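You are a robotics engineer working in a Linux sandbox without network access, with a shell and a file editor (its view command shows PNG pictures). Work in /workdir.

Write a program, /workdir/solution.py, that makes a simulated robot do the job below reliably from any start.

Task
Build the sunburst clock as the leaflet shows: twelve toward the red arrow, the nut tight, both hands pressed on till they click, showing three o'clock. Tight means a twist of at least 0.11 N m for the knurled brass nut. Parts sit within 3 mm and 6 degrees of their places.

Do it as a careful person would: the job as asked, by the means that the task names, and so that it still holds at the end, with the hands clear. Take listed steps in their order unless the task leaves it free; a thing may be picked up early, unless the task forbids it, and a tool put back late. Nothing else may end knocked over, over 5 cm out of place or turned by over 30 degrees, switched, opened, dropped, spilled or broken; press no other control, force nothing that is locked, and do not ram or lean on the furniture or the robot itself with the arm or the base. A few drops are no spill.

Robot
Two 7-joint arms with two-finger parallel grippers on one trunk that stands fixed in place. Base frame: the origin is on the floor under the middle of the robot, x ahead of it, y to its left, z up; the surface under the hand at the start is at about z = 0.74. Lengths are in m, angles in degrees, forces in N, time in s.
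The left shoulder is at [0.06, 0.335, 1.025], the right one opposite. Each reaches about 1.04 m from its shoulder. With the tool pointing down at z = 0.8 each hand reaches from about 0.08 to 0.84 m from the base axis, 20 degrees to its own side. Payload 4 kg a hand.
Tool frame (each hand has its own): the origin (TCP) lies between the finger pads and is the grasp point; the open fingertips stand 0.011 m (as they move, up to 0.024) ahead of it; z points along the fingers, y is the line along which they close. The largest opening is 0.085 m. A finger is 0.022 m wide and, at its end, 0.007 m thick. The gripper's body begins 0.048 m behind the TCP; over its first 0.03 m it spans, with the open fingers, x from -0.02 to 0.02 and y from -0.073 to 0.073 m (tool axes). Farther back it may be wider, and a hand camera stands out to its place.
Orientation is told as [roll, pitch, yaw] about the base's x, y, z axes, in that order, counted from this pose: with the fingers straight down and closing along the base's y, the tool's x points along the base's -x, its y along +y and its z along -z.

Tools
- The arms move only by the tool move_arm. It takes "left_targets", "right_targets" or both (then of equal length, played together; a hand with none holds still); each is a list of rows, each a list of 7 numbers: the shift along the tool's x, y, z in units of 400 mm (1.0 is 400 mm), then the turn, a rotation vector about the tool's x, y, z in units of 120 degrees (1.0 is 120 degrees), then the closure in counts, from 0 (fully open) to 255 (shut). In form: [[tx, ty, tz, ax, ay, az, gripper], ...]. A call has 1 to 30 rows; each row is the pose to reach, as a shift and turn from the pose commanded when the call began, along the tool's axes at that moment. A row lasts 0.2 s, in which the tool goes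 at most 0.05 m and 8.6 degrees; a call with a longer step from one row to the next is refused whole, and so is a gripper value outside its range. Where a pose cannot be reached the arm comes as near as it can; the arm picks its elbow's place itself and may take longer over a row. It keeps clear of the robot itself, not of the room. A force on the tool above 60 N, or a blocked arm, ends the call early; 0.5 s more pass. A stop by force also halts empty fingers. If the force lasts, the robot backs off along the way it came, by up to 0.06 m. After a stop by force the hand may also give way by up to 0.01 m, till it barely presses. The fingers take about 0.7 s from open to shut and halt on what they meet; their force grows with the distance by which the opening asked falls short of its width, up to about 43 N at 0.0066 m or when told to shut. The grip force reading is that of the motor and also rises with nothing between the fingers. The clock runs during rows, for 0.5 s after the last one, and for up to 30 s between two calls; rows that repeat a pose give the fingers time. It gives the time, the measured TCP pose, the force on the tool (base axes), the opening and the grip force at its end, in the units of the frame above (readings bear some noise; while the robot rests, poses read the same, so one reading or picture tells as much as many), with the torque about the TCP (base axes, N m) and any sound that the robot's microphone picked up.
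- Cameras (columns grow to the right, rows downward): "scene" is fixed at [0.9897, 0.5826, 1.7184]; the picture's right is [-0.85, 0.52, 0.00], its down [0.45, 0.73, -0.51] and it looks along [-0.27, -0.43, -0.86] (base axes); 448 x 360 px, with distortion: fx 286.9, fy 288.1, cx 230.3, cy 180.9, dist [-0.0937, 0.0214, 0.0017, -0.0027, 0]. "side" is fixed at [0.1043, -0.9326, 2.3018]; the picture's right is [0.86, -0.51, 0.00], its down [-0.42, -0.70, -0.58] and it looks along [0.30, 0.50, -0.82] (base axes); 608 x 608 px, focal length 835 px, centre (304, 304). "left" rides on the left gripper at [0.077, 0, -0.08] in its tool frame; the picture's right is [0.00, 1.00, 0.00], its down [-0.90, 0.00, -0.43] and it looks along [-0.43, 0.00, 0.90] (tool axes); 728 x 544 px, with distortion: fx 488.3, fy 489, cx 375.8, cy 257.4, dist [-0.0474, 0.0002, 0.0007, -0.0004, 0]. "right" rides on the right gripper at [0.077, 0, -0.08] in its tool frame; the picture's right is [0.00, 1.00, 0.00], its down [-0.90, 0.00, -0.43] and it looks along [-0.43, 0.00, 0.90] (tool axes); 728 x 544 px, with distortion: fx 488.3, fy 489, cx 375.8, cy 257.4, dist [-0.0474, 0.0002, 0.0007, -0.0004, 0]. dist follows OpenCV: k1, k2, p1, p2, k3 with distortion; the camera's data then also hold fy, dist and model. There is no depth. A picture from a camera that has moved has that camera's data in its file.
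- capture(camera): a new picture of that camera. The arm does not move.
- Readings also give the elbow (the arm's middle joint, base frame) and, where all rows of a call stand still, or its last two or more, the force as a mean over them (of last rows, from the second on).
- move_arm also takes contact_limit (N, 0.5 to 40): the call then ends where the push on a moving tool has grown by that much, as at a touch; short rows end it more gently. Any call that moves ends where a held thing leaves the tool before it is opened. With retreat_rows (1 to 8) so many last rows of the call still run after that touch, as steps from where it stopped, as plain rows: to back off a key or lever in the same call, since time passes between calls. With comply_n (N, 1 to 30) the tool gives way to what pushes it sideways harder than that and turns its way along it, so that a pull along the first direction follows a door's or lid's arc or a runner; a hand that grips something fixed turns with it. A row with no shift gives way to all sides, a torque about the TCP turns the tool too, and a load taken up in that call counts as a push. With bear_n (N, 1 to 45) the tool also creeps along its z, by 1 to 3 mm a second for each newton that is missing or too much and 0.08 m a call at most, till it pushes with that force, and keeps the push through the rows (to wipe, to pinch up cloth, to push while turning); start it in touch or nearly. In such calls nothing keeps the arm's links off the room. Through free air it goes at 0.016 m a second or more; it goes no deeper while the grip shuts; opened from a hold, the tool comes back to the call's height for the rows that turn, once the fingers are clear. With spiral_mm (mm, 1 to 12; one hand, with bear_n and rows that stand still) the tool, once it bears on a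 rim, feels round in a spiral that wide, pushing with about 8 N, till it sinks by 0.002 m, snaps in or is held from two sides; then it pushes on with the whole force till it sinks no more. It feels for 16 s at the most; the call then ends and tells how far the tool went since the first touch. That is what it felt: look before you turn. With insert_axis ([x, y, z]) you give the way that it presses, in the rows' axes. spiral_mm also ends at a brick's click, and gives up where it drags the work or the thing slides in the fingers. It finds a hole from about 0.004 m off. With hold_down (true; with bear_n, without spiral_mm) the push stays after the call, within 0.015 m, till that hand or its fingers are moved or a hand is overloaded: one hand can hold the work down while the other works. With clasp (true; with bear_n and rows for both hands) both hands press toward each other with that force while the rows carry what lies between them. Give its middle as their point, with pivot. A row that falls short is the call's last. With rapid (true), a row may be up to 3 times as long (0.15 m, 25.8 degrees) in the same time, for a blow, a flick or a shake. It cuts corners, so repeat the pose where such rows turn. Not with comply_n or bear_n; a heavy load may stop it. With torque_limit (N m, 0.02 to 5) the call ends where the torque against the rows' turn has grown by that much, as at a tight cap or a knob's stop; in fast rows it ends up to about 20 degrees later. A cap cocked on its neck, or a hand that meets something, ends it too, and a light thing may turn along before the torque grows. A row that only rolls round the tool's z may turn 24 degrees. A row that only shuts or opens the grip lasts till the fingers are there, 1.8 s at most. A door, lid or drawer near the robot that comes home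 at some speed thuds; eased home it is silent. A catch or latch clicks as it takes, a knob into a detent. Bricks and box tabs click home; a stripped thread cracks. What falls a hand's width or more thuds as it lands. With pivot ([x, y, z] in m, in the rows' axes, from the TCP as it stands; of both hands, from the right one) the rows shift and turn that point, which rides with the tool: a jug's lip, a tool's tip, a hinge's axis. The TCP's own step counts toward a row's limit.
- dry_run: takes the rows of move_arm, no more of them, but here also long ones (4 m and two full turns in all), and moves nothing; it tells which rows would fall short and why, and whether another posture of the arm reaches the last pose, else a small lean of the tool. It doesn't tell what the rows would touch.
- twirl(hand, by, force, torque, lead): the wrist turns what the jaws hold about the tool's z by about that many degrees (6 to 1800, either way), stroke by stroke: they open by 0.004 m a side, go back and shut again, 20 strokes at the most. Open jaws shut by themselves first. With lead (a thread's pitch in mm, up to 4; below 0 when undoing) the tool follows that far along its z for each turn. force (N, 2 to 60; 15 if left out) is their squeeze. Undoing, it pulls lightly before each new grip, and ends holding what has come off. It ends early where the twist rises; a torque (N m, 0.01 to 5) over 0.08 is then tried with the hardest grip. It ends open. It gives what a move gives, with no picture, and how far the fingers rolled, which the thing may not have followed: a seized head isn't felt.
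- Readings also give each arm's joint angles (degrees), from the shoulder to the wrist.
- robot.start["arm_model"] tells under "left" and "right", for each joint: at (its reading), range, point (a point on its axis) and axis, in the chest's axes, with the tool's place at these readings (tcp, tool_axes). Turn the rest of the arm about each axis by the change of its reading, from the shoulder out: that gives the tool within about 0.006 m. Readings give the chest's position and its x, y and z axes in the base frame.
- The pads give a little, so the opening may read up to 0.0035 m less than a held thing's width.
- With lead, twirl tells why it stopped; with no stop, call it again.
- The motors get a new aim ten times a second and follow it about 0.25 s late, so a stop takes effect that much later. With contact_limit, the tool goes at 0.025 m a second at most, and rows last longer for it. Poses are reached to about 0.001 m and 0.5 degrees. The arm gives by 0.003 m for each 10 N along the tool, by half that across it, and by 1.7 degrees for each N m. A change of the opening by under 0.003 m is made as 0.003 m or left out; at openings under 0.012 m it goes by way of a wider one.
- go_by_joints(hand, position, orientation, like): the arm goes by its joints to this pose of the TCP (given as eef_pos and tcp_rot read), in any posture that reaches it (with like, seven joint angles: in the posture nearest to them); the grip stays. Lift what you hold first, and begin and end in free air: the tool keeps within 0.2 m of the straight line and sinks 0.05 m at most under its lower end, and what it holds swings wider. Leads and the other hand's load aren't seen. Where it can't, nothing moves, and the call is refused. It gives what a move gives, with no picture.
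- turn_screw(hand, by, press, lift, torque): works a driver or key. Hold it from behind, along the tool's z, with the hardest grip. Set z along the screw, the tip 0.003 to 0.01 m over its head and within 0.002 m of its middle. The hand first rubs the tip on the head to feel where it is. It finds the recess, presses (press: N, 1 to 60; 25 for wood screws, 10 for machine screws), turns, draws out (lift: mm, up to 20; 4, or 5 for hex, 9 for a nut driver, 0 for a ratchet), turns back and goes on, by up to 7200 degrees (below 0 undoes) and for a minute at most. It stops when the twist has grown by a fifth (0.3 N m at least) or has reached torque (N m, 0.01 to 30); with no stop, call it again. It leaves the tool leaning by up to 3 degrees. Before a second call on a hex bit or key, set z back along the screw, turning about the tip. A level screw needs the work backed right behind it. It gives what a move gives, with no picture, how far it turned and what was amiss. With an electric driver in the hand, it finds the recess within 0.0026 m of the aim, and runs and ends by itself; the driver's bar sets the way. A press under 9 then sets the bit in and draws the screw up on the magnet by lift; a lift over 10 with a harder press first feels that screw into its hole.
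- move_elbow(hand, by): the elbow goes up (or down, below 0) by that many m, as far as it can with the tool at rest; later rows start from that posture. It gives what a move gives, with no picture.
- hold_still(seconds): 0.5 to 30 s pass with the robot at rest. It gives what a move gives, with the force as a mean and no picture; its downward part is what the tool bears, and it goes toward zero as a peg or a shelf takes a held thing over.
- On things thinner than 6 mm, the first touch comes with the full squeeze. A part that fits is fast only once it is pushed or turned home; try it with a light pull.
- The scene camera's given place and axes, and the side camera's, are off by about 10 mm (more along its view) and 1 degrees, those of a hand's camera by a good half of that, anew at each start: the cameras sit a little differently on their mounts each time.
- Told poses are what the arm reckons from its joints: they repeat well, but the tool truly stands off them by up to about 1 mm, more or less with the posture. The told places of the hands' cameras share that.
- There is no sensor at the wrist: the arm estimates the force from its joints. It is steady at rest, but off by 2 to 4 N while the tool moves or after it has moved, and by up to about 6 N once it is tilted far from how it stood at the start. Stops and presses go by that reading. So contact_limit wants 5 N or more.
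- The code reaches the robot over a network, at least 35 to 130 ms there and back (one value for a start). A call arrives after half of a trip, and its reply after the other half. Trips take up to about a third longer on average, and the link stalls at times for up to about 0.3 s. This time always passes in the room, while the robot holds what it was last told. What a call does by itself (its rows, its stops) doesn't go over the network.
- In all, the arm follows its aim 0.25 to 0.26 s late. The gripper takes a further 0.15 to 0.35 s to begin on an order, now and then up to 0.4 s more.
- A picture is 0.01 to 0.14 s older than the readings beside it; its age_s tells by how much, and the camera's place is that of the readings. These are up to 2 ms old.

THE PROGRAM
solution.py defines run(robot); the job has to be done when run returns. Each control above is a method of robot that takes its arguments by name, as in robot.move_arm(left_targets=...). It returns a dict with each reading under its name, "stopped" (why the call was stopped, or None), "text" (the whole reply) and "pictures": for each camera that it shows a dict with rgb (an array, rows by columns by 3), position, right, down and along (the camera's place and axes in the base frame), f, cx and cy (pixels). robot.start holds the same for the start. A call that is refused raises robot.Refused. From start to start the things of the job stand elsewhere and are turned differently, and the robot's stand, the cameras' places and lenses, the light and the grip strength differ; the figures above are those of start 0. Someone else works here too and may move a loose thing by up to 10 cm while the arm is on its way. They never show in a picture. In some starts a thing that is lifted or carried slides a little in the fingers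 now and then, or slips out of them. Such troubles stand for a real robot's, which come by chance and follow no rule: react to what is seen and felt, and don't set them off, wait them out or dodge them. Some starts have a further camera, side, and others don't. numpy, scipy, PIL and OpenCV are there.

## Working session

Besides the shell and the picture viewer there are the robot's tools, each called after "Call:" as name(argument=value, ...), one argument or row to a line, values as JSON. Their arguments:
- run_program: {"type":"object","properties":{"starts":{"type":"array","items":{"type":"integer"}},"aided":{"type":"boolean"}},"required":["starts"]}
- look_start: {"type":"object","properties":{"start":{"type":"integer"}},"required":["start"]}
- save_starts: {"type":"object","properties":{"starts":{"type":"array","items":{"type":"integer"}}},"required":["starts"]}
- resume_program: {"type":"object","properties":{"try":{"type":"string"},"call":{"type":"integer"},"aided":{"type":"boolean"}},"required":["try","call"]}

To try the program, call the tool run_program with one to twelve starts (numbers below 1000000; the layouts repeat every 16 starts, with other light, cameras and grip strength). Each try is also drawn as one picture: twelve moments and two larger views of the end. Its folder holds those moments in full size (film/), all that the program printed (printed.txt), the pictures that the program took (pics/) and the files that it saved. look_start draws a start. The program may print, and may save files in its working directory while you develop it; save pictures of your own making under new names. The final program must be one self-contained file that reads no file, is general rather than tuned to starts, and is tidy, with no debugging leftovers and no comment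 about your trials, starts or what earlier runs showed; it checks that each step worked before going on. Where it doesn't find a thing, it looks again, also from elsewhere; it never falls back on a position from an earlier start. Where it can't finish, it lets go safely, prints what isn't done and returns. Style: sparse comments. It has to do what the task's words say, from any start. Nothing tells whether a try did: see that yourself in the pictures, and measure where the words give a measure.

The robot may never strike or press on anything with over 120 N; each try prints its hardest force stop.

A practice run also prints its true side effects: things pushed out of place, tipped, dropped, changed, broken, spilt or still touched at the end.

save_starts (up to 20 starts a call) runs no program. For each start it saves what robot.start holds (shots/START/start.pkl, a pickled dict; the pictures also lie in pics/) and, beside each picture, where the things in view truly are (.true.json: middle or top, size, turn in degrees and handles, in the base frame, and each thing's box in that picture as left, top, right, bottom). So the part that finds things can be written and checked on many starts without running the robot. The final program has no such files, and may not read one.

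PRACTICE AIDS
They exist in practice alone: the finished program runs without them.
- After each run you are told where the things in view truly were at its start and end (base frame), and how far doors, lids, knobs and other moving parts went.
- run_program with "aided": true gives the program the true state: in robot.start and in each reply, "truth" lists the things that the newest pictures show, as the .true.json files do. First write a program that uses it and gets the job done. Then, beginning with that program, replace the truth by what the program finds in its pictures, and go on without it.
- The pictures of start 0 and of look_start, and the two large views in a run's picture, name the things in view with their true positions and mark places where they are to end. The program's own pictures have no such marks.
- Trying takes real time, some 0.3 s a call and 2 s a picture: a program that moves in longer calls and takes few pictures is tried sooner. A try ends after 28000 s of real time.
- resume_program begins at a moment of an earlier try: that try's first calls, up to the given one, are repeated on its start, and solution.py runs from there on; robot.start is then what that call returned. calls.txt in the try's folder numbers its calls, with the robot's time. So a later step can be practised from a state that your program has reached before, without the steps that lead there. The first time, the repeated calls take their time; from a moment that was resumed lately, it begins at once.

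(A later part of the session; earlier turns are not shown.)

```bash
cd /workdir; cat src/c_arm.py src/d_bench.py
```

```text
# ---------------------------------------------------------------- the arms

STILL = np.zeros(6)


def counts(opening):
    return int(np.clip(255 * (1 - opening / OPEN), 0, 255))


class Link:
    """Passes calls on to the robot, keeps the newest readings and listens for a part that snaps on or pops off."""

    def __init__(self, robot):
        self.robot, self.reply, self.sound = robot, robot.start, None

    def call(self, name, **arguments):
        try:
            self.reply = getattr(self.robot, name)(**arguments)
        except self.robot.Refused as refusal:
            raise Trouble(f'{name} was refused: {refusal}')
        if heard := re.search(r'heard:.*(snap|pop)', self.reply['text']):
            self.sound = heard[1]
        return self.reply


class Arm:
    def __init__(self, link, name):
        self.link, self.name = link, name
        self.side = 1 if name == 'left' else -1
        start = link.robot.start
        model = start['arm_model'][name]
        joints = 1000 * (np.array(model['point'] + [model['tcp']]) @ start['chest axes'] + start['chest position'])
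        self.shoulder = joints[1]
        self.span = norm(joints[3] - joints[1]) + norm(joints[5] - joints[3])
        self.wrist = norm(joints[7] - joints[5])
        self.rest_pose = pose(400, 520 * self.side, 1020, 25 * self.side) @ DOWN
        self.camera = Camera()
        self.closure = 0
        self.held = self.hold = None
        self.slips = []  # where a part left the fingers
        self.parked = False

    def read(self, name):
        return np.array(self.link.reply[f'{self.name}_{name}'], float)

    @property
    def tool(self):
        roll, pitch, yaw = self.read('tcp_rot')
        return pose(*1000 * self.read('eef_pos'), yaw, 0, pitch) @ pose(roll=roll) @ pose(yaw=180) @ DOWN

    @property
    def opening(self):
        return 1000 * float(self.read('opening'))

    def to_wrist(self, T):
        return at(T) - self.wrist * T[..., :3, 2] - self.shoulder

    def strain(self, T):
        """How awkward tool poses are; infinite where they are out of reach."""
        wrist = self.to_wrist(T)
        slack = self.span - norm(wrist, axis=-1)
        twist = np.abs(wrap(heading(T) - bearing(wrist)))
        cost = np.maximum(22 - slack, 0) / 8 + np.maximum(twist - 110, 0) / 25 + (tilt(T) / 14) ** 2
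        return np.where((slack < 7) | (slack > 400) | (twist > 158), np.inf, cost)

    def reachable(self, T, slack=10):
        """The pose, leaned outward as far as it has to be."""
        for _ in range(60):
            wrist = self.to_wrist(T)
            if norm(wrist) < self.span - slack:
                break
            lean = turned(np.array([wrist[1], -wrist[0], 0]) / norm(wrist[:2]))
            T = moved(lean @ moved(T, -at(T)), at(T))
        return T

    def path(self, start, goal, step, turn=8.0):
        """Poses along a straight way; the tool turns the way that its last joint allows."""
        last_joint = -self.side * self.read('joint angles')[6]
        ends = []
        for T, twist in ((start, last_joint), (goal, 0)):
            near = bearing(self.to_wrist(T)) + twist
            yaw = near + wrap(heading(T) - near)
            ends.append(np.r_[at(T), yaw, rotvec(T @ inv(pose(yaw=yaw) @ DOWN))[:2]])
        way = ends[1] - ends[0]
        n = int(max(norm(way[:3]) / step, norm(way[3:]) / turn)) + 1
        return np.array([turned((*s[4:], 0), s[:3]) @ pose(yaw=s[3]) @ DOWN
                         for s in np.linspace(ends[0], ends[1], n + 1)[1:]])

    def play(self, steps, closures=None, **options):
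        """Plays steps (shift and turn in the tool's axes) and tells why they were stopped, if they were."""
        closures = closures or [self.closure] * len(steps)
        rows = [[*map(float, np.r_[step[:3] / 400, step[3:] / 120]), c] for step, c in zip(steps, closures)]
        stopped = self.link.call('move_arm', **{f'{self.name}_targets': rows}, **options)['stopped']
        self.closure, self.parked = closures[-1], False
        if self.held and self.opening < WIDTH[self.held.kind] - 5:
            lost, self.held = self.held, None
            self.slips.append(at(self.tool))
            raise Trouble(f'a part slipped from the fingers ({NAMES[lost.kind]})')
        return stopped

    def move(self, goal, step=45, settle=0, **options):
        """Goes straight to the goal and tells whether something stopped it."""
        for _ in range(12):
            start = self.tool
            path = self.path(start, goal, min(step, 30) if self.held else step)
            steps = [np.r_[at(D), rotvec(D)] for D in inv(start) @ path[:20]]
            last = len(path) <= 20
            stopped = self.play(steps + steps[-1:] * (settle if last else 0), **options)
            if stopped or last:
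                return bool(stopped)
        return True

    def arc(self, axis, by, n):
        """So many steps that turn the tool about an upright axis."""
        start = self.tool
        angles = np.linspace(0, by, n + 1)[1:]
        if tilt(start) < 1:
            return [np.array([0, 0, 0, 0, 0, -a]) for a in angles]
        way = inv(start) @ pose(*axis[:2], 0, angles) @ pose(*-axis[:2]) @ start
        return [np.r_[at(D), a * start[2, :3]] for a, D in zip(angles, way)]

    def go(self, goal, **options):
        """A move through free air, which has to arrive."""
        for _ in range(3):
            stopped = self.move(goal, **options)
            miss = inv(self.tool) @ goal
            if norm(at(miss)) < 3 and norm(rotvec(miss)) < 2:
                return
            if stopped and norm(self.read('contact_force')) > 15:
                break
        raise Trouble(f'the {self.name} arm did not get where it was sent')

    def rise(self, dz):
        self.go(self.reachable(raised(self.tool, dz), 5), step=20)

    def grip(self, opening):
        if counts(opening) != self.closure:
            self.play([STILL], [counts(opening)])

    def bear(self, force, rows, **options):
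        """Pushes straight down with that force."""
        down = [float(v) for v in -self.tool[2, :3]]
        self.play([STILL] * rows, bear_n=force, insert_axis=down, **options)

    def ease_off(self):
        """Takes back the push that stays after bearing, without lifting."""
        start = self.tool
        for _ in range(5):
            force = self.read('contact_force')[2]
            if force < 5 or self.tool[2, 3] > start[2, 3] + 1:
                break
            self.move(raised(self.tool, 0.55 * force), step=4, settle=1)

    def raise_elbow(self):
        if abs(self.read('joint angles')[2]) > 25:
            self.link.call('move_elbow', hand=self.name, by=0.2)

    def look(self):
        picture = self.link.robot.capture(camera=self.name)['pictures'][self.name]
        return View(picture, self.camera, self.tool, self.opening)

    def aim(self, point, target, yaw, pitch=0):
        """A pose in reach that brings a point of the tool's frame to the target."""
        T = pose(yaw=yaw, pitch=-pitch) @ DOWN
        for _ in range(6):
            T = self.reachable(moved(T, target - place(T, point[None])[0]), 15)
        return T


# ---------------------------------------------------------------- what is where

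KIT = {'long rest': 1, 'short rest': 1, 'dial': 1, 'bezel': 1, 'long': 4, 'short': 4, 'nut': 1, 'red': 1, 'black': 1}
DROOP = 3.3  # of a ray in its hole


def hanging(hole):
    """The pose of a fitted ray in the hub's frame."""
    return pose(yaw=hole) @ pose(HUB_RADIUS - HOLE_DEPTH / 2, 0, HOLE_Z, pitch=DROOP) @ pose(HALF[RAY_FOR[hole]] - HOLE_DEPTH / 2)


DRUM = lathe((72, -20), (72, 10))  # the hub with the bezel
SUNBURST = [(colour, place(hanging(hole), points)) for hole, kind in RAY_FOR.items() for colour, points in SHAPES[kind][:1]]
SPOKES = [('gold', *[np.vstack([place(pose(yaw=hole), rows((80, 140), ys, -14, 10)) for hole in HOLES['long']])
                     for ys in ((-3, 3), (-8.5, 8.5))])]
SLEEVE = [('white', ring(2.75, 31))]
CLOSE_UP = {**SHAPES, 'nut': [('shiny', SHAPES['nut'][0][1]), ('bore', ring(5, 8))]}


class Bench:
    def __init__(self):
        self.table = 740.0
        self.hub = None
        self.loose = []     # what lies about, the rays' rests included
        self.fitted = {}    # what sits on the hub: rays by the angle of their hole, other parts by kind
        self.used = set()   # the holes that a ray went into; one that lies under its hole looks much the same
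        self.fast = set()   # what has been pushed, screwed or pressed home
        self.taken = set()  # the kinds that have been in the fingers
        self.ghosts = []    # what seemed to lie somewhere and was not there at a closer look
        self.bare = np.zeros(Relief.SIZE, bool)

    def home(self, key):
        if key in SEAT:
            return self.hub.T @ pose(z=(SEAT if key in self.fast else LOOSE)[key], yaw=POINTS_TO.get(key, 0))
        return self.hub.T @ pose(yaw=key) @ pose(HUB_RADIUS - HOLE_DEPTH + HALF[RAY_FOR[key]], 0, HOLE_Z)

    def misfit(self, key):
        """A fitted part's pose, counted from its place."""
        return inv(self.home(key)) @ self.fitted[key].T

    def relief(self, *without, more=(), ground=0):
        things = [self.hub, *self.loose, *self.fitted.values(), *more]
        return Relief([t for t in things if t and t not in without], self.table + ground)

    def backdrop(self):
        """Heights of whatever stands behind the bare table, taken to slope back as the leaflet does."""
        x = np.arange(Relief.SIZE[0], dtype=np.float32)[:, None]
        foot = (x * self.bare).max(0)
        return np.clip(1.45 * (x - foot), 0, 265) * (foot > 400)

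    def lying(self, kind):
        return [t for t in self.loose if t.kind == kind]

    def beneath(self, things, margin):
        """The loose parts over which these things would stand."""
        roof, floor = Relief(things, 0), np.diag([1.0, 1.0, 0.0, 1.0])
        return [t for t in self.loose if t.kind in WIDTH and roof.clearance(floor @ t.T, t.points(), margin) < 0]

    def lacking(self, kind):
        return KIT[kind] - sum(t.kind == kind for t in [*self.loose, *self.fitted.values()])

    def in_slot(self, T):
        for rest in self.lying('long rest') + self.lying('short rest'):
            x, y, _ = at(inv(rest.T) @ T)
            if abs(x) < 20 and np.abs(np.subtract(SLOTS, y)).min() < 9 and abs(sin(yaw_of(T) - yaw_of(rest.T))) < 0.12:
                return True
        return False

    def covers(self, *without):
        """The known solids that could be mistaken for a part; a part may lie on the flat ones."""
        return [points for t in [self.hub, *self.fitted.values(), *self.loose] if t not in without and 'rest' not in t.kind
                for points in t.solids()[t.kind in ('hub', 'dial'):]]

    def sightings(self, views, kind, *without, area=WORK_AREA):
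        """Poses of the unknown things of a kind that the views show, taken to lie flat, the surest first."""
        covers = self.covers(*without)
        if 'rest' in kind:
            covers += [t.solids()[0] for t in (self.hub, *self.lying('long rest'))]
        found = [(score - norm(at(view.T) - at(T)) / 3000, view, T) for view in views
                 for score, T in view.search(kind, self.table + REST_Z * (kind in HALF), covers, area)]
        poses = []
        for _, view, T in sorted(found, key=lambda f: -f[0]):
            if kind in HALF and not self.in_slot(T):
                T = view.refine(SHAPES[kind], view.slide(T, self.level(kind)), FLAT, covers)
            if all(norm((at(T) - at(other))[:2]) > 12 for other in poses):
                poses.append(T)
        return poses

    def level(self, kind):
        """The height of a part that lies on the bare table."""
        return self.table + 6.7 * (kind in HALF)

    def near_others(self, thing, margin):
        return self.relief(thing).clearance(thing.T, thing.points(), margin) < -4

    def find_fallen(self, views, kind, point):
        """Finds a part that may lie on or under others, or face down."""
        alike = [points for t in [*self.fitted.values(), *self.loose] for points in t.solids()[2 * (t.kind == 'dial'):]
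                 if t.kind == kind or (t.kind, kind) == ('dial', 'nut')]
        T = locate(views, kind, self.table, alike, [(c - 170, c + 170) for c in point[:2]])
        if T is None:
            return None
        thing = Thing(kind, T)
        if T[2, 2] < 0:
            thing.T, thing.face_down = T @ pose(z=8, roll=180), True
        flat = thing.T[2, 3] < self.level(kind) + 2.5 and tilt(T) < 12
        if flat:
            thing.T = pose(*at(thing.T)[:2], self.level(kind), yaw_of(T))
        thing.caught = not flat or thing.face_down or self.near_others(thing, 12)
        return thing

    def take_stock(self, views):
        self.loose = []
        for kind in KIT:
            if self.lacking(kind):
                poses = [T for T in self.sightings(views, kind)
                         if all(ghost.kind != kind or norm(at(ghost.T) - at(T)) > 15 for ghost in self.ghosts)]
                self.loose += [Thing(kind, T) for T in poses[:self.lacking(kind)]]
        for view in views:
            self.note_bare(view)

    def note_bare(self, view):
        table = cv2.medianBlur(np.uint8(view.share('table') > 0.5), 21) & view.open_area()
        H = view.K @ (inv(view.T) @ pose(*Relief.CORNER, self.table))[:3, [1, 0, 3]]
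        self.bare |= cv2.warpPerspective(table, H, Relief.SIZE[::-1], flags=cv2.WARP_INVERSE_MAP | cv2.INTER_NEAREST) > 0

    def bare_length(self, lane):
        """How far the bare table reaches along the x of a pose."""
        strip = np.array([rows((0, 200), (y,), 0, 1) for y in range(-8, 9, 4)])
        i, j = np.round(place(lane, strip)[..., :2] - Relief.CORNER).astype(int).T
        return max(np.flatnonzero(self.bare[i, j].mean(1) > 0.7), default=0)

    def find_again(self, view, thing, within):
        """Updates the pose of a loose thing and tells whether the view shows it."""
        area = [(c - within - 70, c + within + 70) for c in at(thing.T)[:2]]
        near = [T for T in self.sightings([view], thing.kind, thing, area=area) if norm((at(T) - at(thing.T))[:2]) < within]
        if near:
            T = min(near, key=lambda T: norm(at(T) - at(thing.T))) if thing.kind in HALF else near[0]
            thing.T = pose(*at(T), yaw_of(thing.T)) if thing.kind in ('nut', 'bezel') else T
        return bool(near)

    def check_clock(self, view):
        """Sees where the hub stands and what sits on it, and tells which of the fitted parts the view lacks."""
        before = self.hub.T
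        spots = before @ pose(*grid(*[np.arange(-100, 101, 2)] * 2))
        for boss in (PATTERNS['dial'][:1], []):  # a stray bezel looks like the rim alone
            score, T = view.best(PATTERNS['rim'] + boss, spots)
            if score > (0.45 if boss else 0.3):
                break
        else:
            raise Trouble('the hub is not where it was')
        turns = T @ pose(yaw=np.arange(-40, 40.1, 0.5))
        if 'dial' in self.fitted:  # it hides the arrow
            T = view.refine(SUNBURST, view.best(SPOKES, turns)[1], FLAT, [place(T, DRUM)])
            self.hub.T = view.refine(SHAPES['dial'][2:], T, (3, 3, 0, 0, 0, 0))
            if 'black' not in self.fitted:
                self.hub.T = view.refine(SLEEVE, self.hub.T, (1, 1, 0, 0, 0, 0), reach=1.5)
        else:
            self.hub.T = view.refine(SHAPES['hub'], view.best(PATTERNS['hub'][1:], turns)[1], FLAT)
        for thing in self.fitted.values():
            thing.T = self.hub.T @ inv(before) @ thing.T
        missing = set()
        for key in [*self.used, *[kind for kind in ('dial', 'bezel', *HANDS) if kind in self.taken]]:
            sure = key in SEAT and key in self.fast or key == 'dial' and 'nut' in self.fitted
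            T = self.see_ray(view, key) if key in RAY_FOR else self.see_part(view, key, sure)
            if T is not None:
                self.fitted[key] = Thing(RAY_FOR.get(key, key), T)
            elif key in self.fitted and not sure:
                missing.add(key)
        return missing

    def see_ray(self, view, hole):
        kind, drum = RAY_FOR[hole], [place(self.hub.T, DRUM)]
        score, T = view.best(FLANKS[kind], self.hub.T @ pose(yaw=np.arange(-2, 2.1, 0.5)) @ hanging(hole), drum)
        if score < 0.25:
            return None
        score, capped = view.best(ENDS[kind], T @ pose(np.arange(-5, 26.0)), drum)
        if score < 0.4:
            return self.fitted[hole].T if hole in self.fitted else None
        return view.refine([piece for piece in SHAPES[kind] if piece[0] != 'white'], capped, (2, 1, 0, 1, 0, 0), drum)

    def see_part(self, view, kind, sure):
        if kind == 'bezel':
            score, T = view.best(PATTERNS[kind], self.home(kind) @ pose(*grid(*[np.arange(-6, 7)] * 2)))
            return view.refine(SHAPES[kind][:1], T, (3, 3, 0, 0, 0, 0)) if score > 0.4 else None
        above = [points for key, t in self.fitted.items() if SEAT.get(key, 0) > SEAT[kind] for points in t.solids()]
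        poses = self.home(kind) @ pose(*grid((-1, 0, 1), (-1, 0, 1), 0, np.arange(0, 360, 2)))
        score, T = view.best(MOUNTED[kind][-1:] if sure else MOUNTED[kind], poses, above)
        return view.refine(SHAPES[kind], T, (1, 1, 0, 3, 0, 0), above, reach=2) if score > 0.45 else None

    def find_held(self, view, kind, hold):
        """The pose of a held part in the tool's frame; None if it has slid too far to go on with."""
        pieces = CLOSE_UP[kind]
        T = max((view.tool @ pose(x) @ hold for x in sorted(np.arange(-10, 10.1, 0.5), key=abs)),
                key=lambda T: np.mean(view.agreement(pieces, T)))
        grip = view.tool @ pose(z=tip_z(view.opening) - 5)
        T = view.refine(pieces, T, (2, 0.7, 0.7, 1.5, 0.5, 1.5), pivot=grip, reach=2)
        change = inv(view.tool @ hold) @ T
        judge = max if view.camera.dazzled else min  # glare can swallow a white piece
        if judge(view.agreement(pieces, T)) > 0.4 and norm(at(change)) < 6 and tilt(change) < 4:
            slide = at(inv(view.tool) @ T) - at(hold)  # the pads fix the rest better than the picture does
            return moved(hold, slide * (1, 0, 0)) @ pose(yaw=yaw_of(change) * (kind in POINTS_TO))
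```

```bash
cd /workdir; sed -n 1,400p src/e_job.py
```

```text
# ---------------------------------------------------------------- handling

# x, ys, distance, yaw
OVERVIEWS = (728, (420, 130), 480, 0), (610, (470, 260, 50), 380, -25), (830, (470, 260, 50), 400, 25)
# distance, turn, pitch
CLOSE_VIEWS = (260, -100, 0), (260, 0, 25), (260, 100, 0)
HUB_VIEWS = (300, 0, 25), (185, -140, 0), (260, -70, 10), (185, 0, 25), (260, 70, 10), (185, 140, 0)
SAG = 0.3  # how far a part may droop in the fingers, for each millimetre that it juts out


class Moved(Exception):
    """A part lies elsewhere than was planned for."""


class Missed(Trouble):
    """The fingers did not close on the part."""


class Plan:
    def __init__(self, cost=np.inf, thing=None, arm=None, grasp=None, opening=None, goal=None):
        self.cost, self.thing, self.arm, self.grasp, self.opening, self.goal = cost, thing, arm, grasp, opening, goal


class Worker(Bench):
    """Looks at things, takes them up and sets them down."""

    def __init__(self, robot):
        super().__init__()
        self.link = Link(robot)
        self.arms = [Arm(self.link, 'left'), Arm(self.link, 'right')]
        self.seen_by = None

    def use(self, arm):
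        for other in self.arms:
            if other is not arm and not other.parked:
                self.travel(other, other.rest_pose)
                other.raise_elbow()
                other.parked = True

    def travel(self, arm, goal, settle=0):
        """Up, across and down; a held part stays low, an empty hand clears everything."""
        start = arm.tool
        points = hand_points(arm.opening)
        level = self.table + 125
        if arm.held:
            part = place(arm.hold, arm.held.points())
            part[:, 2] += SAG * norm(part[:, :2], axis=1)
            points = np.vstack([points, part])
            level = min(start[2, 3], goal[2, 3])
        relief = self.relief(arm.held, ground=self.backdrop())
        for _ in range(30):
            up, over = [arm.reachable(raised(T, level - T[2, 3])) if T[2, 3] < level else T for T in (start, goal)]
            if relief.clearance(np.array([up, *arm.path(up, over, 8)]), points, 10).min() > 7:
                break
            level += 6
        if up is not start:
            arm.go(up, step=25)
        if over is not goal:
            arm.go(over)
        arm.go(goal, settle=settle)

    def look_at(self, arm, target, distance, yaw, pitch=25):
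        self.use(arm)
        self.travel(arm, arm.aim(CAMERA + distance * SIGHT, target, yaw, pitch), settle=3)
        arm.grip(OPEN)
        return arm.look()

    def tour(self, stops):
        """The views from those of the stops that can be reached."""
        views = []
        for stop in stops:
            with suppress(Trouble):
                views.append(self.look_at(*stop))
        return views

    def overview(self, x, ys, distance, yaw):
        return self.tour((arm, (x, y * arm.side, self.table), distance, yaw * arm.side) for arm in self.arms for y in ys)

    def prepare(self):
        """Finds the hub, sets the cameras right by it, and finds the parts."""
        views = []
        for places in OVERVIEWS:
            views += self.overview(*places)
            hubs = [found for view in views for found in view.search('hub', self.table + HUB_HEIGHT)]
            if hubs:
                break
        else:
            raise Trouble('the hub was not found')
        self.hub = Thing('hub', max(hubs, key=lambda found: found[0])[1])
        close = self.circle(at(self.hub.T), HUB_VIEWS, self.arms[::-1])
        if len(close) < 9:
            raise Trouble('the hub could not be seen from enough sides')
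        self.hub.T = calibrate(close, self.hub.T)
        self.table = self.hub.T[2, 3] - HUB_HEIGHT
        self.survey(views)

    def survey(self, views=()):
        for k, places in enumerate(OVERVIEWS):
            if k or not views:
                views = [*views, *self.overview(*places)]
            self.take_stock(views)
            self.look_closer()
            if not any(map(self.lacking, KIT)):
                break
        else:
            self.ghosts = []

    def circle(self, point, stops, arms):
        return self.tour((arm, point, distance, bearing(point - arm.shoulder) + turn, pitch)
                         for arm in arms for distance, turn, pitch in stops)

    def look_closer(self):
        """A part that fell may lie on or under something, where one view cannot tell its place."""
        for kind in sorted(self.taken):
            for thing in self.lying(kind):
                if kind in HANDS or self.near_others(thing, 30) and not (kind in HALF and self.in_slot(thing.T)):
                    self.loose.remove(thing)
                    self.loose.append(self.seek(kind, at(thing.T)) or thing)
            if self.lacking(kind) and (thing := self.seek(kind)):
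                self.loose.append(thing)

    def seek(self, kind, *points):
        """Looks for a part from three sides: at these points, where parts have slipped, and on the clock."""
        for point in [*points, *[point for arm in self.arms for point in arm.slips[-1:]], at(self.hub.T)]:
            point = np.array([*point[:2], self.table + 20])
            arm = min(self.arms, key=lambda arm: norm(point - arm.shoulder))
            if thing := self.find_fallen(self.circle(point, CLOSE_VIEWS, [arm]), kind, point):
                return thing

    def glance(self, arm, turn=0):
        return self.check_clock(self.look_at(arm, at(self.hub.T), 330, bearing(at(self.hub.T) - arm.shoulder) + turn))

    def inspect(self, arm):
        self.seen_by = None
        missing = self.glance(arm)
        if missing:
            missing &= self.glance(arm, 40 * arm.side)
        for key in missing:
            del self.fitted[key]
        self.fast -= missing
        self.seen_by = arm

    def choose(self, thing, goals, extra, approach, relief=None, best=None):
        """The easiest way to take the thing to one of the goals, coming from the approach's side."""
        best = best or Plan()
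        relief = relief or self.relief(thing)
        G, base = GRASPS['face down' if thing.face_down else thing.kind]
        width = WIDTH[thing.kind]
        picks, puts = thing.T @ G, goals[:, None] @ G
        holding = hand_points(width, width + 9)
        for arm in self.arms:
            cost = base + arm.strain(raised(picks, 20)) + extra[:, None]
            cost = cost + np.maximum(arm.strain(puts), arm.strain(moved(puts, approach)))
            used = cost.min(0) < best.cost
            room = np.zeros((2, len(G)))
            for k, (gap, fine) in enumerate(((18, 0), (9, 2))):
                room[k, used] = fine + relief.crowding(picks[used], hand_points(width, width + gap))
            cost += room.min(0)
            order = np.argsort(cost, None)
            for first in range(0, len(order), 150):
                i, j = np.unravel_index(order[first:first + 150], cost.shape)
                if not cost[i[0], j[0]] < best.cost:
                    break
                total = cost[i, j] + np.maximum(*[relief.crowding(moved(puts[i, j], share * np.array(approach)), holding)
                                                  for share in (0, 0.8)])
                k = total.argmin()
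                if total[k] < best.cost:
                    best = Plan(total[k], thing, arm, G[j[k]], width + (18, 9)[room[:, j[k]].argmin()], goals[i[k]])
        return best

    def free_places(self, thing):
        """Poses for a thing on the bare table outside the sunburst, with a cost for far or cramped ones."""
        free = np.uint8(self.bare & (self.relief(thing).z < self.table + 0.5))
        cv2.circle(free, [int(v) for v in (at(self.hub.T)[:2] - Relief.CORNER)[::-1]], 165, 0, -1)
        room = cv2.distanceTransform(free, cv2.DIST_L2, 5)[::15, ::15]
        size = norm(thing.points()[:, :2], axis=1).max()
        spots = np.argwhere(room > size + 8) * 15 + Relief.CORNER
        if not len(spots):
            raise Trouble('there is no room to set a part down')
        remote = np.min([norm(spots - arm.shoulder[:2], axis=1) for arm in self.arms], 0)
        cost = (sum(norm(spots - at(T)[:2], axis=1) for T in (thing.T, self.hub.T)) / 30 + np.maximum(remote - 700, 0) / 8
                + np.maximum(size + 40 - room[room > size + 8], 0) / 3)
        chosen = []
        for k in np.argsort(cost):
            if len(chosen) < 24 and all(norm(spots[k] - spots[chosen], axis=1) > 50):
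                chosen.append(k)
        return pose(*spots[chosen].T, self.level(thing.kind), yaw_of(thing.T)), cost[chosen]

    def reach_for(self, plan):
        """Brings the open fingers round a part; a loose one gets a last look first."""
        thing, arm = plan.thing, plan.arm
        self.use(arm)
        arm.raise_elbow()
        planned = thing.T @ plan.grasp
        self.travel(arm, arm.reachable(raised(planned, 75)), settle=3)
        if thing in self.loose and not thing.caught:
            arm.grip(max(plan.opening, 50))
            if not (self.find_again(arm.look(), thing, 25)
                    or self.find_again(self.look_at(arm, at(thing.T), 280, heading(planned)), thing, 115)):
                self.ghosts.append(thing)
                raise Trouble(f'a part is not where it was ({NAMES[thing.kind]})')
        T = thing.T @ plan.grasp
        if norm(at(T) - at(planned)) > 6 or abs(wrap(heading(T) - heading(planned))) > 12:
            raise Moved()
        arm.grip(plan.opening)
        self.lower(arm, T)
        return T

    def lower(self, arm, T):
        if norm((at(arm.tool) - at(T))[:2]) > 10:
            self.travel(arm, arm.reachable(raised(T, 75)))
        arm.go(arm.reachable(raised(T, 28), 5))
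        for height in (8, 0):
            arm.move(raised(T, height), step=5, contact_limit=8)
            if arm.tool[2, 3] > T[2, 3] + height + 2.5:
                raise Trouble('the fingers met something on the way down')

    def take(self, plan):
        thing, arm = plan.thing, plan.arm
        T = self.reach_for(plan)
        arm.grip(0)
        if abs(arm.opening - WIDTH[thing.kind]) > 2.5:
            raise Missed(f'the grip missed ({NAMES[thing.kind]})')
        arm.held = thing
        arm.hold = moved(inv(plan.grasp), at(inv(arm.tool) @ T) * (1, 0, 1))
        self.taken.add(thing.kind)
        if thing in self.loose:
            self.loose.remove(thing)
        if thing.caught and thing.T[2, 3] < self.level(thing.kind) + 1:
            self.draw_out(arm)

    def draw_out(self, arm):
        """Slides the held part over the table, the shortest way out from under whatever hangs over it."""
        relief, thing, start = self.relief(), arm.held, raised(arm.tool, 1)
        ways = shifts(range(1, 160, 5))
        free = relief.clearance(ways @ start, hand_points(arm.opening), 1) > 0
        free = np.logical_and.accumulate(free.reshape(-1, 24)).ravel()
        for way in ways[free & (relief.clearance(ways @ thing.T, thing.points(), 4) > -4)][:1]:
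            arm.move(way @ start, step=8, contact_limit=10)

    def carry(self, arm, goal):
        """Takes the held part to a pose in free air, and sees how it lies in the fingers there."""
        self.travel(arm, arm.reachable(goal @ inv(arm.hold), 5), settle=3)
        if arm.held.kind != 'bezel' and not arm.held.caught:  # the ring centres itself between the pads
            hold = self.find_held(arm.look(), arm.held.kind, arm.hold)
            if hold is None:
                raise Trouble(f'a part slid in the fingers ({NAMES[arm.held.kind]})')
            arm.hold = hold

    def let_go(self, arm):
        thing, arm.held = arm.held, None
        thing.T = arm.tool @ arm.hold
        arm.grip(WIDTH[thing.kind] + 9)
        arm.rise(30)
        return thing

    def put_aside(self, thing, key, onward):
        """Moves a part that is meant for the key's place to where onward(thing) costs the least."""
        start, relief, plan = thing.T, self.relief(thing), Plan()
        turn = wrap(yaw_of(self.home(key)) - yaw_of(start))
        for spot, cost in zip(*self.free_places(thing)):
            for T in spot @ pose(yaw=[turn, turn / 2, 0] if thing.kind in (*HALF, *HANDS) else [0]):
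                cost_there = cost + 30 * (norm(at(T) - at(start)) < 40 and abs(wrap(yaw_of(T) - yaw_of(start))) < 20)
                way = self.choose(thing, T[None], np.array([cost_there]), (0, 0, 15), relief)
                if way.cost < plan.cost:
                    thing.T = T
                    way.cost += min(onward(thing), 80)
                    thing.T = start
                    plan = min(plan, way, key=lambda plan: plan.cost)
        if not plan.arm and thing.caught:
            return self.drag(thing)
        if not plan.arm:
            self.ghosts.append(thing)
            raise Trouble(f'a part is out of reach ({NAMES[thing.kind]})')
        self.take(plan)
        self.carry(plan.arm, raised(plan.goal, 12))
        plan.arm.move(raised(plan.goal, -1.5) @ inv(plan.arm.hold), step=4, contact_limit=6)
        self.loose.append(self.let_go(plan.arm))

    def turn_over(self, thing):
        """Tips a hand that lies face down past the upright and lets it go just over the table."""
        spots, cost = self.free_places(thing)
        height, yaw = grid((22, 26, 30), range(0, 360, 30))
        goals = spots[:8, None] @ pose(0, 0, height, yaw, 0, -116)
        plan = self.choose(thing, goals.reshape(-1, 4, 4), (cost[:8, None] + height).ravel(), (0, 0, 15))
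        if not plan.arm:  # it goes best from an open place, with the blade crosswise
            return self.put_aside(thing, 'red', lambda part: 80 * abs(cos(yaw_of(part.T))))
        self.take(plan)
        self.carry(plan.arm, raised(plan.goal, 15))
        plan.arm.move(plan.goal @ inv(plan.arm.hold), step=4, contact_limit=8)
        self.let_go(plan.arm)

    def drag(self, thing):
        """Draws a part that cannot be gripped into the open, with the shut fingertips on its top."""
        relief, points = self.relief(thing), thing.points()
        spots = np.unique(np.round(place(thing.T, points)[:, :2] / 5), axis=0) * 5
        tips = (pose(*spots.T)[:, None] @ pose(yaw=np.arange(0, 360, 20)) @ DOWN).reshape(-1, 4, 4)
        tips[:, 2, 3] -= Relief([thing], 0).clearance(tips, box((-9, 9), (-5, 5), (tip_z(0),) * 2, 2), 0)
        tips = tips[np.isfinite(relief.crowding(tips, hand_points(0)))]
        ways = shifts((12, 25, 45, 70))
        room = sum(relief.clearance(ways @ thing.T, points, margin) > -4 for margin in (2, 10, 20, 30))
        for way in ways[np.argsort(norm(at(ways), axis=1) / 50 - room)]:
            stages = [moved(tips, at(way) * share) for share in np.linspace(0, 1, 6)]
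            free = np.all([relief.clearance(stage, hand_points(0), 2) > 0 for stage in stages], 0)
            for arm in self.arms:
                cost = arm.strain(tips) + arm.strain(way @ tips) + norm(at(tips) - at(thing.T), axis=1) / 5
                if np.isfinite(cost[free]).any():
                    T = tips[free][cost[free].argmin()]
                    self.use(arm)
                    self.travel(arm, arm.reachable(raised(T, 75)))
                    arm.grip(0)
                    self.lower(arm, raised(T, 2))
                    arm.bear(6, 5)
                    arm.move(way @ arm.tool, step=4)
                    return arm.rise(45)
        raise Trouble(f'a part is stuck ({NAMES[thing.kind]})')

    def shove(self, arm, lane, start, end, height):
        """Runs the shut fingertips along the x of a pose, at that height over the table."""
        way = [(start, 0, 90), (start, 0, height), (end, 0, height), (start, 0, height + 15), (start, 0, 90)]
        over, low, pushed, *back = [arm.aim(np.array([0, 0, tip_z(0)]), point, yaw_of(lane))
                                    for point in place(lane, np.subtract(way, (0, 0, lane[2, 3] - self.table)))]
        self.travel(arm, over)
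        arm.grip(0)
        for T in (low, pushed):
            arm.move(T, step=5, contact_limit=12)
        for T in back:
            arm.go(T, step=15)

    def put_away(self, arm):
        """Lays the held part on a free place, however it may hang in the fingers."""
        thing = arm.held
        poses, cost = self.free_places(thing)
        T = arm.reachable(poses[np.argmin(cost + arm.strain(poses @ inv(arm.hold)))] @ inv(arm.hold))
        slant = np.array([0, 0, 60]) + 50 * thing.T[:3, 0] * (thing.kind in HALF)  # so that a drooping cap needn't slide
        arm.rise(max(self.table + 140 - arm.tool[2, 3], 5))
        arm.go(arm.reachable(moved(T, slant + (0, 0, self.table + 80 - T[2, 3]))))
        arm.go(arm.reachable(moved(T, slant)))
        for _ in range(2):
            arm.move(T, step=5, contact_limit=7)
        self.let_go(arm)

    def free_hands(self):
        for arm in self.arms:
            if arm.held and arm.held not in self.fitted.values():
                with suppress(Trouble):
                    self.put_away(arm)
            if arm.held or arm.tool[2, 3] < self.table + 125:
                arm.held = None
                arm.ease_off()
                arm.grip(np.clip(arm.opening + 9, 20, OPEN))
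                arm.rise(45)


# ---------------------------------------------------------------- the job

TORQUE = 0.15  # N m; the margin over 0.11 covers the error of the arm's reading
PIN_GAP = 7.5  # between the fingertips that press a hand
STANDOFF = 6   # of a ray from its hole, as it comes down
LANE = 179     # from the shaft to the leaflet's foot, for a long ray to get by


class Job(Worker):
    """Each step does one piece of work per call, and tells when nothing is left for it to do."""

    def __init__(self, robot):
        super().__init__(robot)
        self.pushed = []   # a ray that still seems to stand out after a push hangs differently in its hole
        self.thread = 6.3  # turns that are sure to bring the nut down

    def make_room(self):
        rays = [Thing(kind, self.home(hole)) for hole, kind in RAY_FOR.items() if hole not in self.fitted]
        near = self.beneath(rays, 14)
        for thing in self.loose:
            if thing.kind in SEAT and rays:
                if thing in near or self.plan_part(thing).cost < 30 < self.plan_part(thing, rays).cost:
                    self.put_aside(thing, thing.kind, lambda part: self.plan_part(part, rays).cost)
                    return False
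        return True

    def clear_lane(self):
        """Where the leaflet stands in the far ray's way, it is eased back a little and the hub yields the rest."""
        lane = max((self.hub.T @ pose(yaw=hole) for hole in HOLES['long']), key=lambda T: T[0, 0])
        arm = min(self.arms, key=lambda arm: norm(at(lane) - arm.shoulder))

        def measure():
            self.note_bare(self.look_at(arm, at(lane @ pose(110, 0, -HUB_HEIGHT)), 300, yaw_of(lane)))
            return self.bare_length(lane)

        if self.bare_length(lane) < LANE and 100 < (gap := measure()) < LANE:
            self.shove(arm, lane, max(gap - 15, 98), min(gap + 42, LANE) + 3, 12)
            if gap + 20 < (gap := measure()) < LANE - 2:
                self.shove(arm, lane, 100, 84 - (LANE - gap), 24)
            self.inspect(arm)

    def add_rays(self, kind):
        for hole in HOLES[kind]:
            if hole in self.fitted and (hole not in self.fast or self.misfit(hole)[0, 3] > 1 + 2 * self.pushed.count(hole)):
```

```bash
cd /workdir; sed -n 401,800p src/e_job.py
```

```text
                self.push_home(hole)
                return False
        plans = {hole: self.plan_ray(self.lying(kind), hole) for hole in HOLES[kind] if hole not in self.fitted}
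        possible = [hole for hole in plans if plans[hole].arm]
        if possible:
            hole = max(possible, key=lambda hole: plans[hole].cost)
            self.insert(plans[hole], hole)
        elif plans and not self.lying(kind):
            raise Trouble(f'a part was not found ({NAMES[kind]})')
        elif plans and self.make_room():
            in_way = self.beneath([Thing(kind, self.home(hole)) for hole in plans], 4)
            self.shift_ray(min(in_way or self.lying(kind), key=lambda ray: norm(at(ray.T) - at(self.hub.T))))
        return not plans

    def shift_ray(self, ray):
        hole = next(hole for hole in HOLES[ray.kind] if hole not in self.fitted)
        self.put_aside(ray, hole, lambda ray: self.plan_ray([ray], hole).cost)

    def plan_ray(self, rays, hole):
        home = self.home(hole)
        roll, short = grid(range(-45, 46, 5), (0, 6, 11))
        out = home[:3, 0] * (HOLE_DEPTH + STANDOFF)
        best, way = Plan(), np.array([home, moved(home, out)])
        in_way = {*self.beneath([Thing(RAY_FOR[hole], home)], 4)}
        for ray in sorted(rays, key=lambda t: norm(at(t.T) - at(home))):
            if in_way <= {ray} and self.relief(ray, self.hub).clearance(way, ray.points(), 2).min() > 0.5:
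                # Rays that the sunburst will stand over go first.
                delay = min(norm(place(ray.T, ray.points()) - at(self.hub.T), axis=1).min(), 230) / 12
                cost = delay + np.minimum(short, 1) * 5 + short / 2
                best = self.choose(ray, home @ pose(short, roll=roll), cost, out, best=best)
        return best

    def insert(self, plan, hole):
        arm = plan.arm
        in_hole = inv(self.home(hole)) @ plan.goal
        if self.seen_by is not arm:
            self.inspect(arm)
        self.take(plan)
        goal = self.home(hole) @ in_hole
        depth = HOLE_DEPTH - in_hole[0, 3]

        def tool_at(deep):
            return goal @ pose(depth - deep) @ inv(arm.hold)

        def push(deep):
            arm.move(tool_at(deep), step=3, settle=2)
            return arm.read('contact_force') @ goal[:3, 0]

        self.carry(arm, raised(goal @ pose(depth + STANDOFF), 14))
        arm.move(tool_at(-STANDOFF), step=5, contact_limit=8)
        if norm(at(arm.tool) - at(tool_at(-STANDOFF))) > 3:
            raise Trouble('a ray met something in front of its hole')
        free = push(-1)
        self.used.add(hole)
        if all(push(deep) - free > 3.5 for deep in (7, 13)):
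            arm.move(tool_at(-STANDOFF), step=5)
            self.used.discard(hole)
            raise Trouble('a ray missed its hole')
        self.fitted[hole] = arm.held
        arm.move(tool_at(depth + 3), step=4, settle=1)
        if depth > HOLE_DEPTH - 1:
            self.fast.add(hole)
        self.let_go(arm)
        self.inspect(arm)
        self.expect(hole)

    def expect(self, key):
        if key not in self.fitted:
            raise Trouble(f'a part did not stay in its place ({NAMES[RAY_FOR.get(key, key)]})')

    def push_home(self, hole):
        out = max(self.misfit(hole)[0, 3] + 1.5, 0)
        inward = -self.home(hole)[:3, 0]
        ray = Thing(RAY_FOR[hole], self.home(hole) @ pose(out))
        plan = self.choose(ray, self.home(hole)[None], np.zeros(1), (0, 0, 0), self.relief(self.fitted[hole]))
        if not plan.arm:
            raise Trouble('a ray cannot be pushed home')
        self.fitted[hole] = ray
        try:
            self.take(plan)
        except Missed:
            del self.fitted[hole]
            self.used.discard(hole)
            self.fast.discard(hole)
            raise
        plan.arm.move(moved(plan.arm.tool, (out + 3.5) * inward), step=3, settle=1)
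        self.fast.add(hole)
        self.pushed.append(hole)
        self.let_go(plan.arm)
        self.inspect(plan.arm)

    def plan_part(self, thing, more=()):
        turns = np.zeros(1) if thing.kind in HANDS else np.arange(-180, 180, 15)  # a hand may snap fast at once
        extra = np.minimum(np.abs(turns), 1) * 2 + np.abs(turns) / 90 if thing.kind in POINTS_TO else 0 * turns
        relief = self.relief(thing, more=more)
        above = 20 if thing.kind == 'bezel' else PIN_TOP + 4 - LOOSE[thing.kind]
        return self.choose(thing, self.home(thing.kind) @ pose(yaw=turns), extra, (0, 0, above), relief)

    def put_on(self, kind):
        if not self.lying(kind):
            raise Trouble(f'a part was not found ({NAMES[kind]})')
        thing = self.lying(kind)[0]
        plan = self.plan_part(thing)
        if plan.cost > 40:
            self.put_aside(thing, kind, lambda part: self.plan_part(part).cost)
            return
        arm = plan.arm
        turn = inv(self.home(kind)) @ plan.goal
        if self.seen_by is not arm:
            self.inspect(arm)
        self.take(plan)
        self.seat(arm, self.home(kind) @ turn)

    def seat(self, arm, goal):
        kind = arm.held.kind
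        above = 12 if kind == 'bezel' else PIN_TOP + 2 - LOOSE[kind]
        self.carry(arm, raised(goal, above + 12))
        T = goal @ inv(arm.hold)
        for height in (8, 4, 0):  # each short descent takes out what the joints' friction left of the last
            arm.move(raised(T, above + height), step=5, settle=1)
        for width in (2, 2, 4, 4):
            arm.move(raised(T, -1.5), step=4, contact_limit=5)
            if self.clicked(kind) or arm.tool[2, 3] < T[2, 3] + 2:
                break
            arm.bear(9, 3, spiral_mm=width)
            T = moved(T, (at(arm.tool) - at(T)) * (1, 1, 0))
        else:
            raise Trouble(f'a part did not go on ({NAMES[kind]})')
        self.fitted[kind] = arm.held
        self.let_go(arm)
        self.inspect(arm)
        self.expect(kind)

    def turn(self, kind):
        """Grips a part on the shaft and turns it toward its place, as far as one grip allows."""
        thing, error = self.fitted[kind], -yaw_of(self.misfit(kind))
        shares = np.array([1, 1 / 2, 1 / 3, 1 / 4] if abs(error) > 30 else [1])
        thing.T = self.home(kind) @ pose(yaw=-error)
        plan = self.choose(thing, thing.T @ pose(yaw=error * shares), 3 / shares, (0, 0, 0))
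        if not plan.arm:
            raise Trouble(f'a part cannot be turned ({NAMES[kind]})')
        arm = plan.arm
        self.take(plan)
        twist = wrap(heading(arm.tool) - bearing(arm.to_wrist(arm.tool)))
        by = wrap(twist + yaw_of(plan.goal) - yaw_of(thing.T)) - twist
        parts = int(abs(by) / 200) + 1
        for _ in range(parts):
            steps = arm.arc(at(thing.T), by / parts, int(abs(by) / parts / 8) + 1)
            arm.play(steps + steps[-1:])
        self.let_go(arm)
        self.clicked(kind)
        self.inspect(arm)

    def add_dial(self):
        if 'dial' not in self.fitted:
            self.put_on('dial')
        elif abs(yaw_of(self.misfit('dial'))) > 2 and 'nut' not in self.fitted:
            self.turn('dial')
        else:
            return True

    def add_bezel(self):
        if 'bezel' not in self.fitted:
            self.put_on('bezel')
        elif norm(at(self.misfit('bezel'))) > 2.5:
            bezel = self.fitted['bezel']
            plan = self.plan_part(bezel)
            if not plan.arm:
                raise Trouble('the bezel cannot be set right')
            self.take(plan)
            del self.fitted['bezel']
            self.seat(plan.arm, plan.goal)
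        else:
            return True

    def add_nut(self):
        askew = abs(yaw_of(self.misfit('dial'))) > 4 and 'red' not in self.fitted
        if self.lying('nut'):
            self.put_on('nut')
        elif askew and 'nut' in self.fast:
            self.loosen()
        elif askew:
            self.turn('dial')
        elif 'nut' not in self.fast:
            self.screw()
        else:
            return True

    def plan_strokes(self, nut):
        """The most upright grip from which an arm can turn the nut, and how far a stroke goes."""
        for pitch, stroke in [(0, 276)] + [(p, s) for p in (3, 5, 8, 12, 16, 20, 25) for s in (96, 72)]:
            for arm in sorted(self.arms, key=lambda arm: norm(at(nut.T) - arm.shoulder)):
                turns = bearing(at(nut.T) - arm.shoulder) - yaw_of(nut.T) + np.array([0.5, 0, -0.5]) * stroke
                G = raised(boss_grasp('nut', turns, pitch), 1.5)  # clear of the dial, which would turn along
                if np.isfinite(arm.strain(nut.T @ G)).all():
                    return Plan(0, nut, arm, G[0], 38, nut.T), stroke
        raise Trouble('the nut is out of reach')

    def grip_nut(self):
        """Feels for the nut with the fingertips at the height of its seat; tells the arm and its stroke."""
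        nut = self.fitted['nut'] = Thing('nut', self.hub.T @ pose(z=SEAT['nut']))
        plan, stroke = self.plan_strokes(nut)
        if self.seen_by is not plan.arm:
            self.inspect(plan.arm)
        self.reach_for(plan)
        plan.arm.grip(0)
        if abs(plan.arm.opening - WIDTH['nut']) > 2.5:
            del self.fitted['nut']
            raise Trouble('the nut is not on the shaft')
        return plan.arm, stroke

    def screw(self):
        arm, stroke = self.grip_nut()
        for turns in (self.thread, 1.5, 1.5, 1.5):
            for _ in range(int(np.ceil(turns * 360 / stroke))):
                self.spin(arm, -stroke)
            self.twist(arm, -30, 0.4)  # the fingers slip before this
            if self.twist(arm, -30, TORQUE) and self.twist(arm, -30, TORQUE):
                self.fast.add('nut')
                break
        arm.rise(30)
        self.inspect(arm)

    def loosen(self):
        arm, _ = self.grip_nut()
        for _ in range(4):
            self.twist(arm, 30, 0.6)
        self.fast.discard('nut')
        self.thread = 0.7
        arm.rise(30)
        self.inspect(arm)

    def spin(self, arm, by):
        """One stroke with a light grip, which slips once the nut is down."""
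        start, steps = arm.tool, arm.arc(at(self.hub.T), by, 12)
        light, free = counts(WIDTH['nut'] - 4), counts(WIDTH['nut'] + 9)
        if stopped := arm.play([STILL, *steps, steps[-1], steps[-1], *steps[-2::-1], STILL], [light] * 14 + [free] * 13):
            arm.play([STILL], [free])
            if 'left the tool' not in stopped:
                raise Trouble('the nut could not be turned')
            arm.go(start)

    def twist(self, arm, by, torque):
        """One stroke with the hardest grip; tells whether the nut withstood that torque."""
        start = arm.tool
        arm.grip(0)
        stopped = arm.play(arm.arc(at(self.hub.T), by, 10), torque_limit=torque)
        arm.grip(WIDTH['nut'] + 9)
        arm.go(start)
        return bool(stopped)

    def clicked(self, kind):
        """Tells whether a hand is fast, going by the last sound that it made."""
        if self.link.sound and kind in HANDS:
            (self.fast.add if self.link.sound == 'snap' else self.fast.discard)(kind)
        self.link.sound = None
        return kind in self.fast

    def add_hand(self, kind):
        if kind not in self.fitted:
            self.put_on(kind)
        elif kind == 'red' and 'black' in self.fitted:
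            return True
        elif abs(yaw_of(self.misfit(kind))) > (5 if kind in self.fast else 2.5):
            self.turn(kind)
        elif not self.clicked(kind):
            self.press(kind)
        else:
            return True

    def press(self, kind):
        """Presses a hand home with the fingertips, one on each side of the pin."""
        turn, pitch = grid(range(0, 360, 15), (0, 3, 6, 9, 12, 16, 20, 25))
        G = fingers_at(8, turn, pitch, PIN_GAP, 9 * (pitch > 0))
        poses = self.home(kind) @ G
        # A loaded arm creeps outward, so the gap between the fingertips should run that way.
        costs = np.array([arm.strain(poses) + pitch / 2 + 2 * (arm is not self.seen_by)
                          + 3 * np.abs(sin(heading(poses) - bearing(arm.to_wrist(poses)))) for arm in self.arms])
        if np.isinf(costs.min()):
            raise Trouble('the shaft is out of reach')
        i, j = np.unravel_index(costs.argmin(), costs.shape)
        arm = self.arms[i]
        if self.seen_by is not arm:
            self.inspect(arm)
        T = self.home(kind) @ G[j]
        self.travel(arm, arm.reachable(raised(T, 40)))
        arm.grip(PIN_GAP)
        self.lower(arm, raised(T, 2))
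        for force in (26, 38):
            arm.bear(force, 10)
            if self.clicked(kind):
                break
        arm.ease_off()
        arm.grip(30)  # once they touch the pin, the fingers shut on it
        arm.rise(25)
        self.inspect(arm)
        if kind not in self.fast:
            raise Trouble(f'a hand did not click ({NAMES[kind]})')

    def recover(self):
        """After a mishap: finds everything again and lays what is caught back on the bare table."""
        self.free_hands()
        arm = self.seen_by or self.arms[0]
        for _ in range(4):
            self.glance(arm)  # a fitted part that it lacks may only be hidden under a fallen one
            self.survey()
            caught = [thing for thing in self.loose if thing.caught]
            if not caught:
                return self.inspect(arm)
            thing = max(caught, key=lambda thing: thing.T[2, 3])
            if thing.kind in HALF:
                self.shift_ray(thing)
            elif thing.face_down:
                self.turn_over(thing)
            else:
                self.put_aside(thing, thing.kind, lambda part: self.plan_part(part).cost)
        raise Trouble('a fallen part is not free yet')

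    def assemble(self):
        return (self.add_rays('long') and self.add_rays('short') and self.add_dial() and self.add_bezel()
                and self.add_nut() and self.add_hand('red') and self.add_hand('black'))

    def work(self, step):
        """Repeats a step till nothing is left for it to do, for as long as there is headway."""
        effort, upset = Counter(), False
        while effort[stage := len(self.fitted) + len(self.fast)] < 24:
            effort[stage] += 1 + upset
            try:
                if upset:
                    self.recover()
                    upset = False
                if step():
                    return
            except Moved:
                pass
            except Trouble as trouble:
                upset = True
                print('Trying again:', trouble)
        raise Trouble('there is no headway')

    def build(self):
        self.prepare()
        self.work(self.make_room)
        with suppress(Trouble):
            self.clear_lane()
        self.free_hands()
        self.work(self.assemble)

    def undone(self):
        faults = []
        for key in [*RAY_FOR, *SEAT]:
            name = NAMES[RAY_FOR.get(key, key)]
            if key not in self.fitted:
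                faults.append(f'{name}: not in place')
            elif key not in self.fast and key not in ('dial', 'bezel'):
                faults.append(f'{name}: not home')
            elif key in POINTS_TO and abs(yaw_of(self.misfit(key))) > 6:
                faults.append(f'{name}: turned wrong')
        return list(dict.fromkeys(faults))


def run(robot):
    job = Job(robot)
    try:
        job.build()
    except Exception as trouble:
        print('Stopped:', trouble)
    with suppress(Trouble):
        job.free_hands()
    with suppress(Trouble):
        job.use(None)
    faults = job.undone()
    print('Not done: ' + '; '.join(faults) if faults else 'The clock is built.')
```

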